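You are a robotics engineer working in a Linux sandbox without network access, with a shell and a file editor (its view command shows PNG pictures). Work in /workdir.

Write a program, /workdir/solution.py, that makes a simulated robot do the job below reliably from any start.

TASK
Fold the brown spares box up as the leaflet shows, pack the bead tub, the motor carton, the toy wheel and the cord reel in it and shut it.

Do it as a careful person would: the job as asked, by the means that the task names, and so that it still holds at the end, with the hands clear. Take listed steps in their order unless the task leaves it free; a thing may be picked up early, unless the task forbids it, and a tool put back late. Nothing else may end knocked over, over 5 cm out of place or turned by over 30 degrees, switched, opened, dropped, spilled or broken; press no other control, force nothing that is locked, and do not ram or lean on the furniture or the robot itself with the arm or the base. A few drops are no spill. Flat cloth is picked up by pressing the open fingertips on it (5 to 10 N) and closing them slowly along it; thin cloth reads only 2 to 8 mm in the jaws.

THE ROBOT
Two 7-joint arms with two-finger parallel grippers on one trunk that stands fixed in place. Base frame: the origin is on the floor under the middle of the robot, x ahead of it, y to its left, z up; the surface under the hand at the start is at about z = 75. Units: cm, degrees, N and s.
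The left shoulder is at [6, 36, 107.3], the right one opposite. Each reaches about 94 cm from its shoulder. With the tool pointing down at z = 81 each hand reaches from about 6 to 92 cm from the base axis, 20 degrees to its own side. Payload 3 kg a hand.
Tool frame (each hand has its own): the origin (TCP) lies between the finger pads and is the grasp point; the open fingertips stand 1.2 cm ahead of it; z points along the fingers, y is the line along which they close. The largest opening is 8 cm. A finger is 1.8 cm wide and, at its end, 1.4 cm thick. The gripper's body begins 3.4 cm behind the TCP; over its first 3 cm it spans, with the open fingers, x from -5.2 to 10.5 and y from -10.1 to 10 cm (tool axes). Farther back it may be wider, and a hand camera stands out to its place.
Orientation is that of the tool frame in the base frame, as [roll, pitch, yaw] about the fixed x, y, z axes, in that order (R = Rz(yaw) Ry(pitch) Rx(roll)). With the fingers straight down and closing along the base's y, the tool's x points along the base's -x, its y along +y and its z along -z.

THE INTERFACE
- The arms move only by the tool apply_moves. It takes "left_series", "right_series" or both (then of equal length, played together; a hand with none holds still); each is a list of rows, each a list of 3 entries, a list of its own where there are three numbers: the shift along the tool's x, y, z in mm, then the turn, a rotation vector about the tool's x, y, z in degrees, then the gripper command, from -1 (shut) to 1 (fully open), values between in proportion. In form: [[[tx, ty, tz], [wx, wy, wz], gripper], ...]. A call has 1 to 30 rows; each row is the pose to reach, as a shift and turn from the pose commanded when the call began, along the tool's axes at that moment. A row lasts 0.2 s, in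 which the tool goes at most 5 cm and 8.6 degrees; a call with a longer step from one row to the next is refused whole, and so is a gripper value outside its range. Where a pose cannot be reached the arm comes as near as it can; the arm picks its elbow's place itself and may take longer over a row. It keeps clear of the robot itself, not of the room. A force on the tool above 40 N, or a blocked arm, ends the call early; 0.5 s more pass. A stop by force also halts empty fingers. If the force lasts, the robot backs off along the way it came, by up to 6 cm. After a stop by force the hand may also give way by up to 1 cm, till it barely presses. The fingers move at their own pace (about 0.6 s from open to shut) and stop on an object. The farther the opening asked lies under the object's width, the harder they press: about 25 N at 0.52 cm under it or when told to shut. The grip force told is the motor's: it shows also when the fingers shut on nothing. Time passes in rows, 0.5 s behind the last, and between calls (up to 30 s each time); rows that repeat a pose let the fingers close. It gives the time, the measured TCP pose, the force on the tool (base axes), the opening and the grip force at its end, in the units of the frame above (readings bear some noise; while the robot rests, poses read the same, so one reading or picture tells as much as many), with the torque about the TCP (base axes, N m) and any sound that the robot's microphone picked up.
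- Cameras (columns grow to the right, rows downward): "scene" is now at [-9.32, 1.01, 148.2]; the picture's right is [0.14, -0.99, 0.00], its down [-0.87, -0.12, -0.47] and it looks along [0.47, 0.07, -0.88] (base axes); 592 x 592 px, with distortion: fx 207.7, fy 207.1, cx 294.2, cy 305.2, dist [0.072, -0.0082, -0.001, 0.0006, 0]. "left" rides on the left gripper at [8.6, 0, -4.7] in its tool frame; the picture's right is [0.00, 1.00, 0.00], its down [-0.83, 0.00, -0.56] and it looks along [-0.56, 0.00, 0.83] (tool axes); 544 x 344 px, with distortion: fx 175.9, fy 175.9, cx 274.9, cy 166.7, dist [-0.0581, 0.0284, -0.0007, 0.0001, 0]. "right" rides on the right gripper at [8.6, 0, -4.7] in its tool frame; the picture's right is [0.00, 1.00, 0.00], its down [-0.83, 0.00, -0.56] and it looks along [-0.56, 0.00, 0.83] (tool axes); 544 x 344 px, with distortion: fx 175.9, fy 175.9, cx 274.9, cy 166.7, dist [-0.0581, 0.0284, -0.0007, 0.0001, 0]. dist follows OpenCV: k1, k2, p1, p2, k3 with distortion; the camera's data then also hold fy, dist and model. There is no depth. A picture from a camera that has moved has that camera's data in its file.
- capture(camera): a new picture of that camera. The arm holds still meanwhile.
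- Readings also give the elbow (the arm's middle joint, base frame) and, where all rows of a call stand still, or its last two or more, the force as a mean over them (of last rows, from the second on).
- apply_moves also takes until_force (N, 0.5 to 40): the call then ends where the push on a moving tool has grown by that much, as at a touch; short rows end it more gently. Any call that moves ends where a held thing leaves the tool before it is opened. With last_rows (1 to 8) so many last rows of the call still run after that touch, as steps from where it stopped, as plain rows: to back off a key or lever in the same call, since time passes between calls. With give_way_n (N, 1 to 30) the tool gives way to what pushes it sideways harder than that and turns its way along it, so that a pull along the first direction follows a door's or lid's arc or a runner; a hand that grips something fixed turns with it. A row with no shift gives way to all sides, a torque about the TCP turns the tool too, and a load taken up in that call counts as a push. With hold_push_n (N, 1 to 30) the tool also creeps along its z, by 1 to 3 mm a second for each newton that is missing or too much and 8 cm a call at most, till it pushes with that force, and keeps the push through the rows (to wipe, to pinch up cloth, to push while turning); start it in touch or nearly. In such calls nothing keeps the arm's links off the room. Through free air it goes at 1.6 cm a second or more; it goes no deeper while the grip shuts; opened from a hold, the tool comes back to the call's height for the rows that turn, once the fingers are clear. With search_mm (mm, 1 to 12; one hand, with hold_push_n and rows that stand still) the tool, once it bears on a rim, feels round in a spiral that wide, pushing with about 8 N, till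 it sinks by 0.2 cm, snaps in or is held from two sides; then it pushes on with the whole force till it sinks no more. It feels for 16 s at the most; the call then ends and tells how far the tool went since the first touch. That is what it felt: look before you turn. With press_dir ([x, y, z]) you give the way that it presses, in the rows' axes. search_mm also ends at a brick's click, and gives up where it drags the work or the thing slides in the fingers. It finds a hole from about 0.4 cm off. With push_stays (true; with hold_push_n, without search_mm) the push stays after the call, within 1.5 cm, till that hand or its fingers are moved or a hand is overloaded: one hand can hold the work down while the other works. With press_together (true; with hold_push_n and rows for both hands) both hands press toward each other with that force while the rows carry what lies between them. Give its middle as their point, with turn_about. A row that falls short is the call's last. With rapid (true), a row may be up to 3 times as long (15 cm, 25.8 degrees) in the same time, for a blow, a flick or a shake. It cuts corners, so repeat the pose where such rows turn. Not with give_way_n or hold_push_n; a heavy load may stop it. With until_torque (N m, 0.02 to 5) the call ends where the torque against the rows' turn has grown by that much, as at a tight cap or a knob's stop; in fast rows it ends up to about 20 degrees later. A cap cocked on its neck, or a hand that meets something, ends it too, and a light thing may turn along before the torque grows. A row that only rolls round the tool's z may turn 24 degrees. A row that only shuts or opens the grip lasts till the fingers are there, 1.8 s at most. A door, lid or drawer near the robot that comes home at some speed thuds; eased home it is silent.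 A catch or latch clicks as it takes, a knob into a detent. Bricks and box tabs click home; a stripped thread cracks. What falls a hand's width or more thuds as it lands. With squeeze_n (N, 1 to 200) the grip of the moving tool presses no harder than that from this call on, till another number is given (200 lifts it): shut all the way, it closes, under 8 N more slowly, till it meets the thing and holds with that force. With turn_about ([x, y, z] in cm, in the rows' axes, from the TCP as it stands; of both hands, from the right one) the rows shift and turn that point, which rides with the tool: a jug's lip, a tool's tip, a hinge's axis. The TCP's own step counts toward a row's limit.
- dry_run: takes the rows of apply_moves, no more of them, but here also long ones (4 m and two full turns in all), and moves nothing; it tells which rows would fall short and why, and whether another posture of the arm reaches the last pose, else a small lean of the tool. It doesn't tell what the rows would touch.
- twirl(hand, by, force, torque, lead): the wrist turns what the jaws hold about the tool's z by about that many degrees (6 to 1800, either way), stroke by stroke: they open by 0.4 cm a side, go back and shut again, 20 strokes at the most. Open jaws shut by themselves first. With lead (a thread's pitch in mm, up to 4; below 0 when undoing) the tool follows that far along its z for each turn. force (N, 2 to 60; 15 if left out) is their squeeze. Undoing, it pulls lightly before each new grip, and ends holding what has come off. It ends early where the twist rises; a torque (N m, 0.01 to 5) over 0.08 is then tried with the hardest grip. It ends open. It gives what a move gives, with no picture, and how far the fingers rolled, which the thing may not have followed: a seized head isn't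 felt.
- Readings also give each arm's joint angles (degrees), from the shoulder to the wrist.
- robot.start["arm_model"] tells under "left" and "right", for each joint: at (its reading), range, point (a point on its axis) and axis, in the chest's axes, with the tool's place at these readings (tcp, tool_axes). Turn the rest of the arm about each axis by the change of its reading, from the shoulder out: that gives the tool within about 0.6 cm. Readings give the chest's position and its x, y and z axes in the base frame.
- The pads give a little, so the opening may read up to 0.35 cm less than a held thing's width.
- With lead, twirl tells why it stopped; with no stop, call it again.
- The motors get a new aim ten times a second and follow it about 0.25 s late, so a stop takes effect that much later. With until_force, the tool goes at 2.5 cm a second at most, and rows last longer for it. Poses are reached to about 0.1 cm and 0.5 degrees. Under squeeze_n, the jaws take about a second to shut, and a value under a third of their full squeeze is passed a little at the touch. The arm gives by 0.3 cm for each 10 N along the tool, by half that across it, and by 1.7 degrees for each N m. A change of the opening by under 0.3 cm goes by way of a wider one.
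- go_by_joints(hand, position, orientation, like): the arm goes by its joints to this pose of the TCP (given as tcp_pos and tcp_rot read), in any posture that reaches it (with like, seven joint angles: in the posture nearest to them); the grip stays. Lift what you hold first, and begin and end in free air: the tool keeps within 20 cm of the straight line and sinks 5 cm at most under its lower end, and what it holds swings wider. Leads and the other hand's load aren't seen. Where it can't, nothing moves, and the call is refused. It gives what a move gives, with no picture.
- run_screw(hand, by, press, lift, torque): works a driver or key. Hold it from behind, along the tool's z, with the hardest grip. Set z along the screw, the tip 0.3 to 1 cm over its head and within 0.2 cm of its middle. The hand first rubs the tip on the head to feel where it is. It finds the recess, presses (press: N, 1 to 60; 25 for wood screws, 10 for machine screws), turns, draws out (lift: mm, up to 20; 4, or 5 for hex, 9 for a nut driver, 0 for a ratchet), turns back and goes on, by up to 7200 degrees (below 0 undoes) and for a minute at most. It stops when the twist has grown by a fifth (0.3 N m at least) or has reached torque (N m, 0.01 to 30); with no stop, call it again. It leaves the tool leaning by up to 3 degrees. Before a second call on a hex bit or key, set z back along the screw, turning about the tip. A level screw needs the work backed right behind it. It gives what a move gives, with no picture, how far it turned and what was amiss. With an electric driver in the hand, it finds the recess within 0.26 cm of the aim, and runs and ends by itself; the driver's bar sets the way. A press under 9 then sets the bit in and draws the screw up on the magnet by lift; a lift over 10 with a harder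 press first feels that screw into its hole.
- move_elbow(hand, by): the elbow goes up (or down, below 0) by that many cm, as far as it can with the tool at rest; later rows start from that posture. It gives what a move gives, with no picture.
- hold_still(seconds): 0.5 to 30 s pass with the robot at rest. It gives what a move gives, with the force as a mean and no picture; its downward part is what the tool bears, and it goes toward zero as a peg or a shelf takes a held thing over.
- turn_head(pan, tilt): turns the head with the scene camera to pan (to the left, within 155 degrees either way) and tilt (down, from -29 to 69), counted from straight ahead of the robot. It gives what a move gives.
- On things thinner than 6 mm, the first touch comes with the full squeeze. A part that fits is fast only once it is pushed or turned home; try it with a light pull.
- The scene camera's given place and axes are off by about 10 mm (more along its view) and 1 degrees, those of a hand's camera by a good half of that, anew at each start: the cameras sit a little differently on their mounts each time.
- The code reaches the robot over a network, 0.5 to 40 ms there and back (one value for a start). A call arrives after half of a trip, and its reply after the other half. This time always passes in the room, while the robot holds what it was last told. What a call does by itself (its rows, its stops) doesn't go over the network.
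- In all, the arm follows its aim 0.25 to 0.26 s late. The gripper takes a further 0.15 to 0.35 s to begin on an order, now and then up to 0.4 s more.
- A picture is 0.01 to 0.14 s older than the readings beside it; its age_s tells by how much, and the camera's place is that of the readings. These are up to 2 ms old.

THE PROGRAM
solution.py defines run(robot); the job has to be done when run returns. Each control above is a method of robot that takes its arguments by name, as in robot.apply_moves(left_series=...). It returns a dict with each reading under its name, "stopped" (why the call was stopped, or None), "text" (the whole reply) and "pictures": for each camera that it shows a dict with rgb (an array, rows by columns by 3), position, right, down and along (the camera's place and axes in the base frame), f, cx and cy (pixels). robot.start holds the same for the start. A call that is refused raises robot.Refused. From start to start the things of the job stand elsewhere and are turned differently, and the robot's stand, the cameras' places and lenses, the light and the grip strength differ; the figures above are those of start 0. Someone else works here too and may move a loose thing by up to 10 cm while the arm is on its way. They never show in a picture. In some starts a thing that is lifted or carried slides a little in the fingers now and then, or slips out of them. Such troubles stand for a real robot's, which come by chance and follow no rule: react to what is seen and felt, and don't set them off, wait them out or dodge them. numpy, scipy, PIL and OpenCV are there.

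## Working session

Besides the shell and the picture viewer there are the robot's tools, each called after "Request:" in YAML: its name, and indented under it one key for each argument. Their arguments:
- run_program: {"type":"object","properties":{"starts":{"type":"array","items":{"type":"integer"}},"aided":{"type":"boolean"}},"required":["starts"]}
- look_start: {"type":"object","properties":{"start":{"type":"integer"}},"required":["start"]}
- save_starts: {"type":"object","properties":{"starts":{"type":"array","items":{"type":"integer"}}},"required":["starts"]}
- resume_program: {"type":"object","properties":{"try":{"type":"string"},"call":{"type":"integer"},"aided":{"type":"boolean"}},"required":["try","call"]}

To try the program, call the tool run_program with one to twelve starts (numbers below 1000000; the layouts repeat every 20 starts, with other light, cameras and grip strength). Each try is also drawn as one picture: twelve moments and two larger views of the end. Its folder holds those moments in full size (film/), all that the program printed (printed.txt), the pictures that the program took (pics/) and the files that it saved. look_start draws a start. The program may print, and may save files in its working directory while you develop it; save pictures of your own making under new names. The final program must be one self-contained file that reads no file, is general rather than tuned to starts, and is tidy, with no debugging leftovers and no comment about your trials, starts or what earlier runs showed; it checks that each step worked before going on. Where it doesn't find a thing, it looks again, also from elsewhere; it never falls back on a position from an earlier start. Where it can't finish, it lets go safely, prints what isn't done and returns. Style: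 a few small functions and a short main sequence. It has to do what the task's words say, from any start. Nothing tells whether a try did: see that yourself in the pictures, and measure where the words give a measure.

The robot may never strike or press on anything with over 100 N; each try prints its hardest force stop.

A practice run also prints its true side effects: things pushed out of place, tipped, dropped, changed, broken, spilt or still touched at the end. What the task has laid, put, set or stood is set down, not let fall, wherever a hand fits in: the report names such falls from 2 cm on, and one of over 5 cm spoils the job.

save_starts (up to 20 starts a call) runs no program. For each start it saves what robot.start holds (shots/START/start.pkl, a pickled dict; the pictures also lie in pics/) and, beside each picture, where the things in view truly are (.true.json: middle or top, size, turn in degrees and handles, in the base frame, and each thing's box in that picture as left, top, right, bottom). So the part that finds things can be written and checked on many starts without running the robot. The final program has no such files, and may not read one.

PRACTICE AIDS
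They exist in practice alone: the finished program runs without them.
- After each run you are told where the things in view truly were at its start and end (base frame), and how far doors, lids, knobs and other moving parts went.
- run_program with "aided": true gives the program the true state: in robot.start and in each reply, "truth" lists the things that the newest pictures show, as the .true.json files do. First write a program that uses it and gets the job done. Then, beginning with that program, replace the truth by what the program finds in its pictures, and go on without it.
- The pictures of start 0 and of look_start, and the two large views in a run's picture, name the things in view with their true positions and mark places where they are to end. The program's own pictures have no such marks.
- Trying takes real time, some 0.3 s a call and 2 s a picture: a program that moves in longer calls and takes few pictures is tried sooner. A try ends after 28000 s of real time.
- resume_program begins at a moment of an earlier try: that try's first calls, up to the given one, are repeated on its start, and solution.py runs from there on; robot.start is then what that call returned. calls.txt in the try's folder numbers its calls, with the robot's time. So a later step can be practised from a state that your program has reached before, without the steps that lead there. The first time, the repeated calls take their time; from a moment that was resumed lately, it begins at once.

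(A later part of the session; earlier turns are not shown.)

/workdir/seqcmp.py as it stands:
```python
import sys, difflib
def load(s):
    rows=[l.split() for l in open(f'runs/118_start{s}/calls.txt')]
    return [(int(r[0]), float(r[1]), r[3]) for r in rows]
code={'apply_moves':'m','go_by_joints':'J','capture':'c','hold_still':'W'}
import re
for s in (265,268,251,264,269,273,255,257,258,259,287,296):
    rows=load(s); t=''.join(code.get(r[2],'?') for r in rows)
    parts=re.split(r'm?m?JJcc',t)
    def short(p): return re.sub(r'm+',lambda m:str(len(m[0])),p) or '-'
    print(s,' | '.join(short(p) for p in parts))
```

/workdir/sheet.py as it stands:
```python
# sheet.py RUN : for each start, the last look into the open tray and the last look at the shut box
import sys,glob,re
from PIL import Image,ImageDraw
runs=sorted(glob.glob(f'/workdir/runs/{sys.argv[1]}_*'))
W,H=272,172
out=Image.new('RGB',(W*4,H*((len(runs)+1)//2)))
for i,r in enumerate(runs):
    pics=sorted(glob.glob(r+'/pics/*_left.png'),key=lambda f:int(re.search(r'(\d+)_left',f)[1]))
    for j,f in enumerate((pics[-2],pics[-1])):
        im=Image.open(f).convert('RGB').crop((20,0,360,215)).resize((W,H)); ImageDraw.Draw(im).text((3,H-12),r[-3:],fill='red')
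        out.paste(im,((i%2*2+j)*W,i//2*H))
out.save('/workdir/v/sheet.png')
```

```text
truly, at the start (base frame, cm): brown spares box middle [43.0, 5.1, 75.1], turned 178.0 degrees; bead tub middle [36.4, 36.9, 76.3], turned -175.0 degrees; brown spares box inside top [43.0, 4.9, 75.3], turned 178.0 degrees; motor carton middle [49.3, 29.7, 76.3], turned 25.0 degrees; toy wheel middle [61.4, -30.0, 76.0], turned -68.0 degrees; cord reel middle [35.8, -35.2, 76.3], turned -31.0 degrees; leaflet middle [73.6, 10.3, 88.3], turned -100.0 degrees; brown spares box left front ear middle [54.6, 15.5, 75.1], turned to -0.0 degrees (shut 90.0, open 0.0); brown spares box left lid wing middle [52.6, -16.7, 75.1], turned to 0.0 degrees (shut 90.0, open 0.0); brown spares box inner wall middle [43.4, 21.8, 75.1], turned to -0.0 degrees (shut 90.0, open 0.0); brown spares box left back ear middle [54.0, -6.0, 75.1], turned to 0.0 degrees (shut 90.0, open 0.0); brown spares box wall top middle [43.3, 18.9, 75.1], turned to -0.0 degrees (shut 90.0, open 0.0); brown spares box lid middle [42.4, -16.1, 75.1], turned to 0.0 degrees (shut 90.0, open 0.0); brown spares box left side middle [54.3, 4.7, 75.1], turned to -0.0 degrees (shut 90.0, open 0.0); brown spares box front wall middle [43.3, 15.9, 75.1], turned to -0.0 degrees (shut 90.0, open 0.0); brown spares box lid flap middle [42.1, -25.9, 75.1], turned to 0.0 degrees (shut 90.0, open 0.0)
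truly, at the end (base frame, cm): brown spares box middle [40.3, -0.1, 75.1], turned 180.0 degrees; brown spares box wall top middle [40.3, 7.7, 80.5], turned to 78.6 degrees (shut 90.0, open 0.0); brown spares box inner wall middle [40.3, 7.3, 78.0], turned to 100.4 degrees (shut 90.0, open 0.0); brown spares box lid flap middle [40.3, 6.9, 78.1], turned to 86.8 degrees (shut 90.0, open 0.0); brown spares box front wall middle [40.3, 8.1, 77.8], turned to 89.6 degrees (shut 90.0, open 0.0); brown spares box right front ear middle [34.6, 7.7, 77.8], turned to 89.6 degrees (shut 90.0, open 0.0); brown spares box lid middle [40.3, -0.8, 80.3], turned to 93.0 degrees (shut 90.0, open 0.0); brown spares box right lid wing middle [32.4, -0.5, 78.3], turned to 98.3 degrees (shut 90.0, open 0.0); brown spares box right side middle [31.6, -0.1, 77.8], turned to 89.8 degrees (shut 90.0, open 0.0); brown spares box left lid wing middle [48.2, -0.5, 78.3], turned to 97.9 degrees (shut 90.0, open 0.0); brown spares box back wall middle [40.3, -8.4, 77.8], turned to 87.7 degrees (shut 90.0, open 0.0); brown spares box left side middle [49.0, -0.1, 77.8], turned to 89.4 degrees (shut 90.0, open 0.0); brown spares box right back ear middle [34.6, -8.0, 77.8], turned to 89.5 degrees (shut 90.0, open 0.0); leaflet middle [73.6, 10.3, 88.3], turned -100.0 degrees
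truly, parts that move: brown spares box left front ear turns from 90 (shut) to 0 (open) degrees: -0 at the start, -11.1 to 149.6 on the way, 89.6 at the end; brown spares box left lid wing turns from 90 (shut) to 0 (open) degrees: 0 at the start, 0 to 172 on the way, 97.9 at the end; brown spares box inner wall turns from 90 (shut) to 0 (open) degrees: -0 at the start, -0 to 125.2 on the way, 100.4 at the end; brown spares box left back ear turns from 90 (shut) to 0 (open) degrees: 0 at the start, -11.3 to 149.6 on the way, 89.8 at the end; brown spares box wall top turns from 90 (shut) to 0 (open) degrees: -0 at the start, -0.2 to 80.8 on the way, 78.6 at the end; brown spares box lid turns from 90 (shut) to 0 (open) degrees: 0 at the start, -1.3 to 93 on the way, 93 at the end; brown spares box left side turns from 90 (shut) to 0 (open) degrees: -0 at the start, -0.1 to 141.5 on the way, 89.4 at the end; brown spares box front wall turns from 90 (shut) to 0 (open) degrees: -0 at the start, -0.9 to 90.6 on the way, 89.6 at the end

start 287: the program ran to its end; ended at 830 s after 486 calls; force stops 0; side effects: none; picture: runs/118_start287/film.png
truly, at the start (base frame, cm): brown spares box middle [66.9, 10.7, 75.1], turned 151.0 degrees; bead tub middle [56.2, 40.5, 76.3], turned 101.0 degrees; brown spares box inside top [66.8, 10.5, 75.3], turned 151.0 degrees; motor carton middle [68.2, 35.6, 76.3], turned -102.0 degrees; toy wheel middle [68.1, -34.4, 76.0], turned -16.0 degrees; cord reel middle [73.5, -24.9, 76.3], turned -109.0 degrees; brown spares box lid flap middle [51.8, -16.4, 75.1], turned to 0.0 degrees (shut 90.0, open 0.0); brown spares box lid middle [56.6, -7.8, 75.1], turned to 0.0 degrees (shut 90.0, open 0.0); brown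 spares box left lid wing middle [65.3, -13.1, 75.1], turned to 0.0 degrees (shut 90.0, open 0.0); brown spares box right lid wing middle [47.5, -3.1, 75.1], turned to 0.0 degrees (shut 90.0, open 0.0); brown spares box back wall middle [61.6, 1.2, 75.1], turned to -0.0 degrees (shut 90.0, open 0.0); brown spares box left back ear middle [71.5, -4.2, 75.1], turned to 0.0 degrees (shut 90.0, open 0.0); brown spares box right front ear middle [62.2, 25.6, 75.1], turned to -0.0 degrees (shut 90.0, open 0.0); brown spares box right back ear middle [51.7, 6.8, 75.1], turned to 0.0 degrees (shut 90.0, open 0.0); brown spares box wall top middle [73.6, 22.7, 75.1], turned to -0.0 degrees (shut 90.0, open 0.0); brown spares box inner wall middle [75.0, 25.3, 75.1], turned to -0.0 degrees (shut 90.0, open 0.0)
truly, at the end (base frame, cm): brown spares box middle [60.3, -0.1, 75.1], turned -180.0 degrees; brown spares box wall top middle [60.3, 7.7, 80.5], turned to 77.9 degrees (shut 90.0, open 0.0); brown spares box lid flap middle [60.3, 6.9, 78.2], turned to 87.3 degrees (shut 90.0, open 0.0); brown spares box inner wall middle [60.3, 7.4, 78.0], turned to 101.1 degrees (shut 90.0, open 0.0); brown spares box front wall middle [60.3, 8.1, 77.8], turned to 89.6 degrees (shut 90.0, open 0.0); brown spares box right front ear middle [54.6, 7.7, 77.8], turned to 89.6 degrees (shut 90.0, open 0.0); brown spares box lid middle [60.3, -0.8, 80.4], turned to 92.5 degrees (shut 90.0, open 0.0); brown spares box right lid wing middle [52.4, -0.5, 78.4], turned to 97.7 degrees (shut 90.0, open 0.0); brown spares box right side middle [51.7, -0.1, 77.8], turned to 89.3 degrees (shut 90.0, open 0.0); brown spares box back wall middle [60.3, -8.4, 77.8], turned to 87.7 degrees (shut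 90.0, open 0.0); brown spares box left side middle [69.0, -0.1, 77.8], turned to 89.3 degrees (shut 90.0, open 0.0); brown spares box right back ear middle [54.6, -7.9, 77.8], turned to 89.6 degrees (shut 90.0, open 0.0); leaflet middle [96.7, 13.3, 88.3], turned -105.0 degrees
truly, parts that move: brown spares box lid flap turns from 90 (shut) to 0 (open) degrees: 0 at the start, 0 to 104.3 on the way, 87.3 at the end; brown spares box lid turns from 90 (shut) to 0 (open) degrees: 0 at the start, -1.2 to 92.5 on the way, 92.5 at the end; brown spares box left lid wing turns from 90 (shut) to 0 (open) degrees: 0 at the start, 0 to 172 on the way, 98.7 at the end; brown spares box right lid wing turns from 90 (shut) to 0 (open) degrees: 0 at the start, 0 to 172 on the way, 97.7 at the end; brown spares box back wall turns from 90 (shut) to 0 (open) degrees: -0 at the start, -0.8 to 87.7 on the way, 87.7 at the end; brown spares box left back ear turns from 90 (shut) to 0 (open) degrees: 0 at the start, -8.5 to 149.3 on the way, 89.7 at the end; brown spares box right front ear turns from 90 (shut) to 0 (open) degrees: -0 at the start, -23.4 to 150.7 on the way, 89.6 at the end; brown spares box right back ear turns from 90 (shut) to 0 (open) degrees: 0 at the start, -23.4 to 150.9 on the way, 89.6 at the end

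start 296: the program ran to its end; ended at 831 s after 487 calls; force stops 0; side effects: none; picture: runs/118_start296/film.png
truly, at the start (base frame, cm): brown spares box middle [63.4, 2.2, 75.1], turned 167.0 degrees; bead tub middle [49.9, 24.6, 76.3], turned -30.0 degrees; brown spares box inside top [63.4, 2.0, 75.3], turned 167.0 degrees; motor carton middle [78.3, 31.5, 76.3], turned 30.0 degrees; toy wheel middle [70.5, -42.5, 76.0], turned -92.0 degrees; cord reel middle [60.6, -36.2, 76.3], turned -94.0 degrees; brown spares box left lid wing middle [68.8, -21.0, 75.1], turned to 0.0 degrees (shut 90.0, open 0.0); brown spares box lid middle [58.9, -18.4, 75.1], turned to 0.0 degrees (shut 90.0, open 0.0); brown spares box lid flap middle [56.7, -28.0, 75.1], turned to 0.0 degrees (shut 90.0, open 0.0); brown spares box right front ear middle [54.8, 15.2, 75.1], turned to -0.0 degrees (shut 90.0, open 0.0); brown spares box left back ear middle [72.1, -10.8, 75.1], turned to 0.0 degrees (shut 90.0, open 0.0); brown spares box back wall middle [61.1, -8.4, 75.1], turned to -0.0 degrees (shut 90.0, open 0.0); brown spares box right lid wing middle [48.8, -16.5, 75.1], turned to 0.0 degrees (shut 90.0, open 0.0); brown spares box right side middle [52.4, 4.7, 75.1], turned to -0.0 degrees (shut 90.0, open 0.0); brown spares box inner wall middle [67.1, 18.6, 75.1], turned to -0.0 degrees (shut 90.0, open 0.0); brown spares box wall top middle [66.5, 15.7, 75.1], turned to -0.0 degrees (shut 90.0, open 0.0)
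truly, at the end (base frame, cm): brown spares box middle [60.2, 0.3, 75.1], turned -180.0 degrees; brown spares box wall top middle [60.2, 8.1, 80.5], turned to 77.9 degrees (shut 90.0, open 0.0); brown spares box lid flap middle [60.2, 7.3, 78.2], turned to 87.2 degrees (shut 90.0, open 0.0); brown spares box inner wall middle [60.2, 7.7, 78.0], turned to 101.2 degrees (shut 90.0, open 0.0); brown spares box front wall middle [60.2, 8.5, 77.8], turned to 89.6 degrees (shut 90.0, open 0.0); brown spares box right front ear middle [54.5, 8.1, 77.8], turned to 89.6 degrees (shut 90.0, open 0.0); brown spares box lid middle [60.2, -0.4, 80.4], turned to 92.6 degrees (shut 90.0, open 0.0); brown spares box right lid wing middle [52.3, -0.1, 78.4], turned to 98.6 degrees (shut 90.0, open 0.0); brown spares box right side middle [51.6, 0.3, 77.8], turned to 89.9 degrees (shut 90.0, open 0.0); brown spares box back wall middle [60.2, -8.0, 77.8], turned to 87.7 degrees (shut 90.0, open 0.0); brown spares box left side middle [68.9, 0.3, 77.8], turned to 89.3 degrees (shut 90.0, open 0.0); brown spares box right back ear middle [54.5, -7.6, 77.8], turned to 89.5 degrees (shut 90.0, open 0.0)
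truly, parts that move: brown spares box left lid wing turns from 90 (shut) to 0 (open) degrees: 0 at the start, 0 to 172 on the way, 98.2 at the end; brown spares box lid turns from 90 (shut) to 0 (open) degrees: 0 at the start, -1.1 to 92.6 on the way, 92.6 at the end; brown spares box lid flap turns from 90 (shut) to 0 (open) degrees: 0 at the start, 0 to 107.3 on the way, 87.2 at the end; brown spares box right front ear turns from 90 (shut) to 0 (open) degrees: -0 at the start, -24.2 to 150.9 on the way, 89.6 at the end; brown spares box left back ear turns from 90 (shut) to 0 (open) degrees: 0 at the start, -6.8 to 150.3 on the way, 89.8 at the end; brown spares box back wall turns from 90 (shut) to 0 (open) degrees: -0 at the start, -0.5 to 90.5 on the way, 87.7 at the end; brown spares box right lid wing turns from 90 (shut) to 0 (open) degrees: 0 at the start, 0 to 172 on the way, 98.6 at the end; brown spares box right side turns from 90 (shut) to 0 (open) degrees: -0 at the start, -0 to 144.9 on the way, 89.9 at the end
```

```bash
cd /workdir && cp -r src src_118 && cp solution.py solution_118_final.py && cmp solution.py runs/118_start265/solution.py && echo same && python3 sheet.py 118; cat runs/118_start*/printed.txt | head; sed -i 's/113_start/118_start/; s/for s in (240.*/for s in (265,268,251,264,269,273,255,257,258,259,287,296):/' seqcmp.py && python3 seqcmp.py
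```

```text
same
265 - | - | 1cc | 2c1c7c1 | 2c1c | 2c1c7c1 | 2c1c7c1 | - | 12 | 7 | 7W1 | 4W4 | 7W7W3 | 7W7W3 | 10 | 6W15 | 8W4 | 12 | 1J4 | 1JJ9W6W3 | - | - | 2c1c7c1 | - | 2c1c7c1 | - | 2c1c7c1 | - | 2c1c7c1 | - | 1J4 | 1JJ9 | -
268 - | - | 1cc | 2c1c7c1 | 2c1c7c1 | 2c1c | 2c1c7c1 | - | 12 | 7 | 7W1 | 4W4 | 7W7W3 | 7W7W3 | 10 | 6W15 | 8W4 | 12 | 1J4 | 1JJ9W12 | 1JJ7W6W3 | - | - | 2c1c7c1 | - | 2c1c7c1 | - | 2c1c7c1 | - | 2c1c7c1 | - | 1J4 | 1JJ9 | -
251 - | - | 1cc | 2c1c7c1 | 2c1c7c1 | 2c1c7c1 | 2c1c7c1 | - | 12 | 7 | 7W1 | 4W4 | 7W7W3 | 7W7W3 | 10 | 6W15 | 8W4 | 12 | 1J4 | 1JJ9W7W3 | - | - | 2c1c7c1 | - | 2c1c7c1 | - | 2c1c7c1 | - | 2c1c7c1 | - | 1J4 | 1JJ9 | -
264 - | - | 1cc | 2c1c7c1 | 2c1c7c1 | 2c1c7c1 | - | 12 | 7 | 7W1 | 4W4 | 7W7W3 | 7W7W3 | 10 | 6W15 | 8W4 | 12 | 1J4 | 1JJ9W7W3 | - | - | 2c1c7c1 | - | 2c1c3 | - | 2c1c7c1 | - | 2c1c7c1 | - | 2c1c7c1 | - | 1J4 | 1JJ9 | -
269 - | - | 1cc | 2c1c7c1 | 2c1c7c1 | 2c1c7c1 | - | 12 | 7 | 7W1 | 4W4 | 7W7W3 | 7W7W3 | 10 | 6W16 | 8W4 | 12 | 1J4 | 1JJ9W7W3 | - | - | 2c1c7c1 | - | 2c1c7c1 | - | 2c1c7c1 | - | 2c1c7c1 | - | 1J4 | 1JJ9 | -
273 - | - | 1cc | 2c1c7c1 | 2c1c7c1 | 2c1c7c1 | 2c1c7c1 | - | 12 | 7 | 7W1 | 4W4 | 7W7W3 | 7W7W3 | 10 | 6W13 | - | 14 | 8W4 | 12 | 1J4 | 1JJ9W7W3 | - | - | 2c1c7c1 | - | 2c1c7c1 | - | 2c1c7c1 | - | 2c1c7c1 | - | 1J4 | 1JJ9 | -
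255 - | - | 1cc | 2c1c7c1 | 2c1c7c1 | 2c1c7c1 | 2c1c7c1 | - | 12 | 12 | 7 | 7W1 | 4W4 | 7W7W3 | 7W7W3 | 10 | 6W22 | 8W4 | 12 | 1J4 | 1JJ9W7W3 | - | - | 2c1c7c1 | - | 2c1c7c1 | - | 2c1c7c1 | - | 2c1c7c1 | - | 1J4 | 1JJ9 | -
257 - | - | 1cc | 2c1c7c1 | 2c1c7c1 | 2c1c7c1 | - | 12 | 12 | 7 | 7W1 | 4W4 | 7W7W3 | 7W7W3 | 10 | 6W14 | 8W4 | 12 | 1J4 | 1JJ9W6W3 | - | - | 2c1c7c1 | - | 2c1c7c1 | - | 2c1c7c1 | - | 2c1c7c1 | - | 1J4 | 1JJ9 | -
258 - | - | 1cc | 2c1c7c1 | 2c1c7c1 | 2c1c7c1 | - | 12 | 7 | 7W1 | 4W4 | 7W7W3 | 7W7W3 | 10 | 6W16 | 8W4 | 12 | 1J4 | 1JJ9W7W3 | - | - | 2c1c | - | 2c1c7c1 | - | 2c1c7c1 | - | 2c1c7c1 | - | 2c1c7c1 | - | 1J4 | 1JJ9 | -
259 - | - | 1cc | 2c1c7c1 | 2c1c7c1 | 2c1c7c1 | 2c1c7c1 | - | 12 | 7 | 7W1 | 4W4 | 7W7W3 | 7W7W3 | 10 | 6W16 | 8W4 | 12 | 1J4 | 1JJ9W7W3 | - | - | 2c1c7c1 | - | 2c1c7c1 | - | 2c1c7c1 | - | 2c1c7c1 | - | 1J4 | 1JJ9 | -
287 - | - | 1cc | 2c1c7c1 | 2c1c7c1 | 2c1c7c1 | 2c1c7c1 | - | 12 | 7 | 7W1 | 4W4 | 7W7W3 | 7W7W3 | 10 | 6W15 | 8W4 | 12 | 1J4 | 1JJ9W6W3 | - | - | 2c1c7c1 | - | 2c1c7c1 | - | 2c1c7c1 | - | 2c1c7c1 | - | 1J4 | 1JJ9 | -
296 - | - | 1cc | 2c1c7c1 | 2c1c7c1 | 2c1c7c1 | 2c1c7c1 | - | 12 | 7 | 7W1 | 4W4 | 7W7W3 | 7W7W3 | 10 | 6W16 | 8W4 | 12 | 1J4 | 1JJ9W6W3 | - | - | 2c1c7c1 | - | 2c1c7c1 | - | 2c1c7c1 | - | 2c1c7c1 | - | 1J4 | 1JJ9 | -
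```

View /workdir/v/sheet.png

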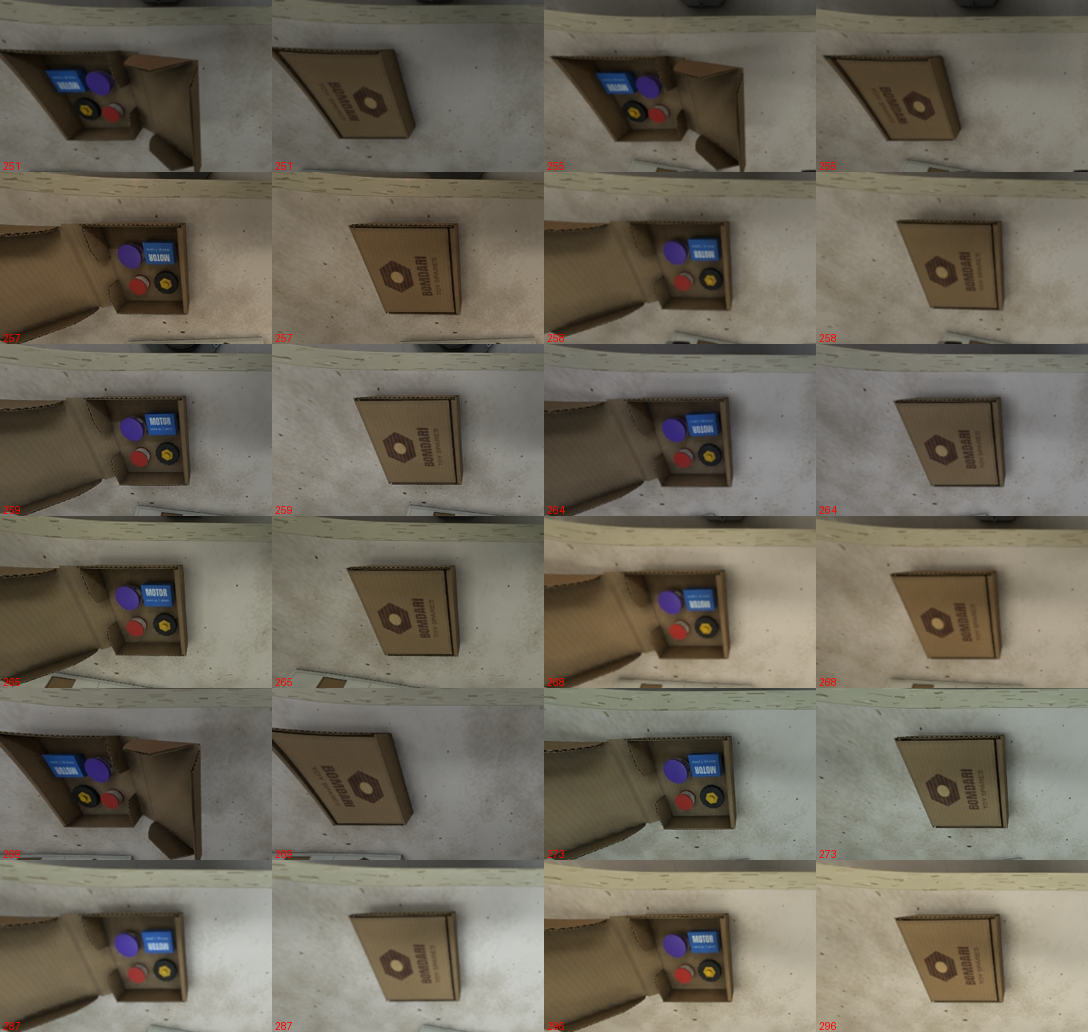

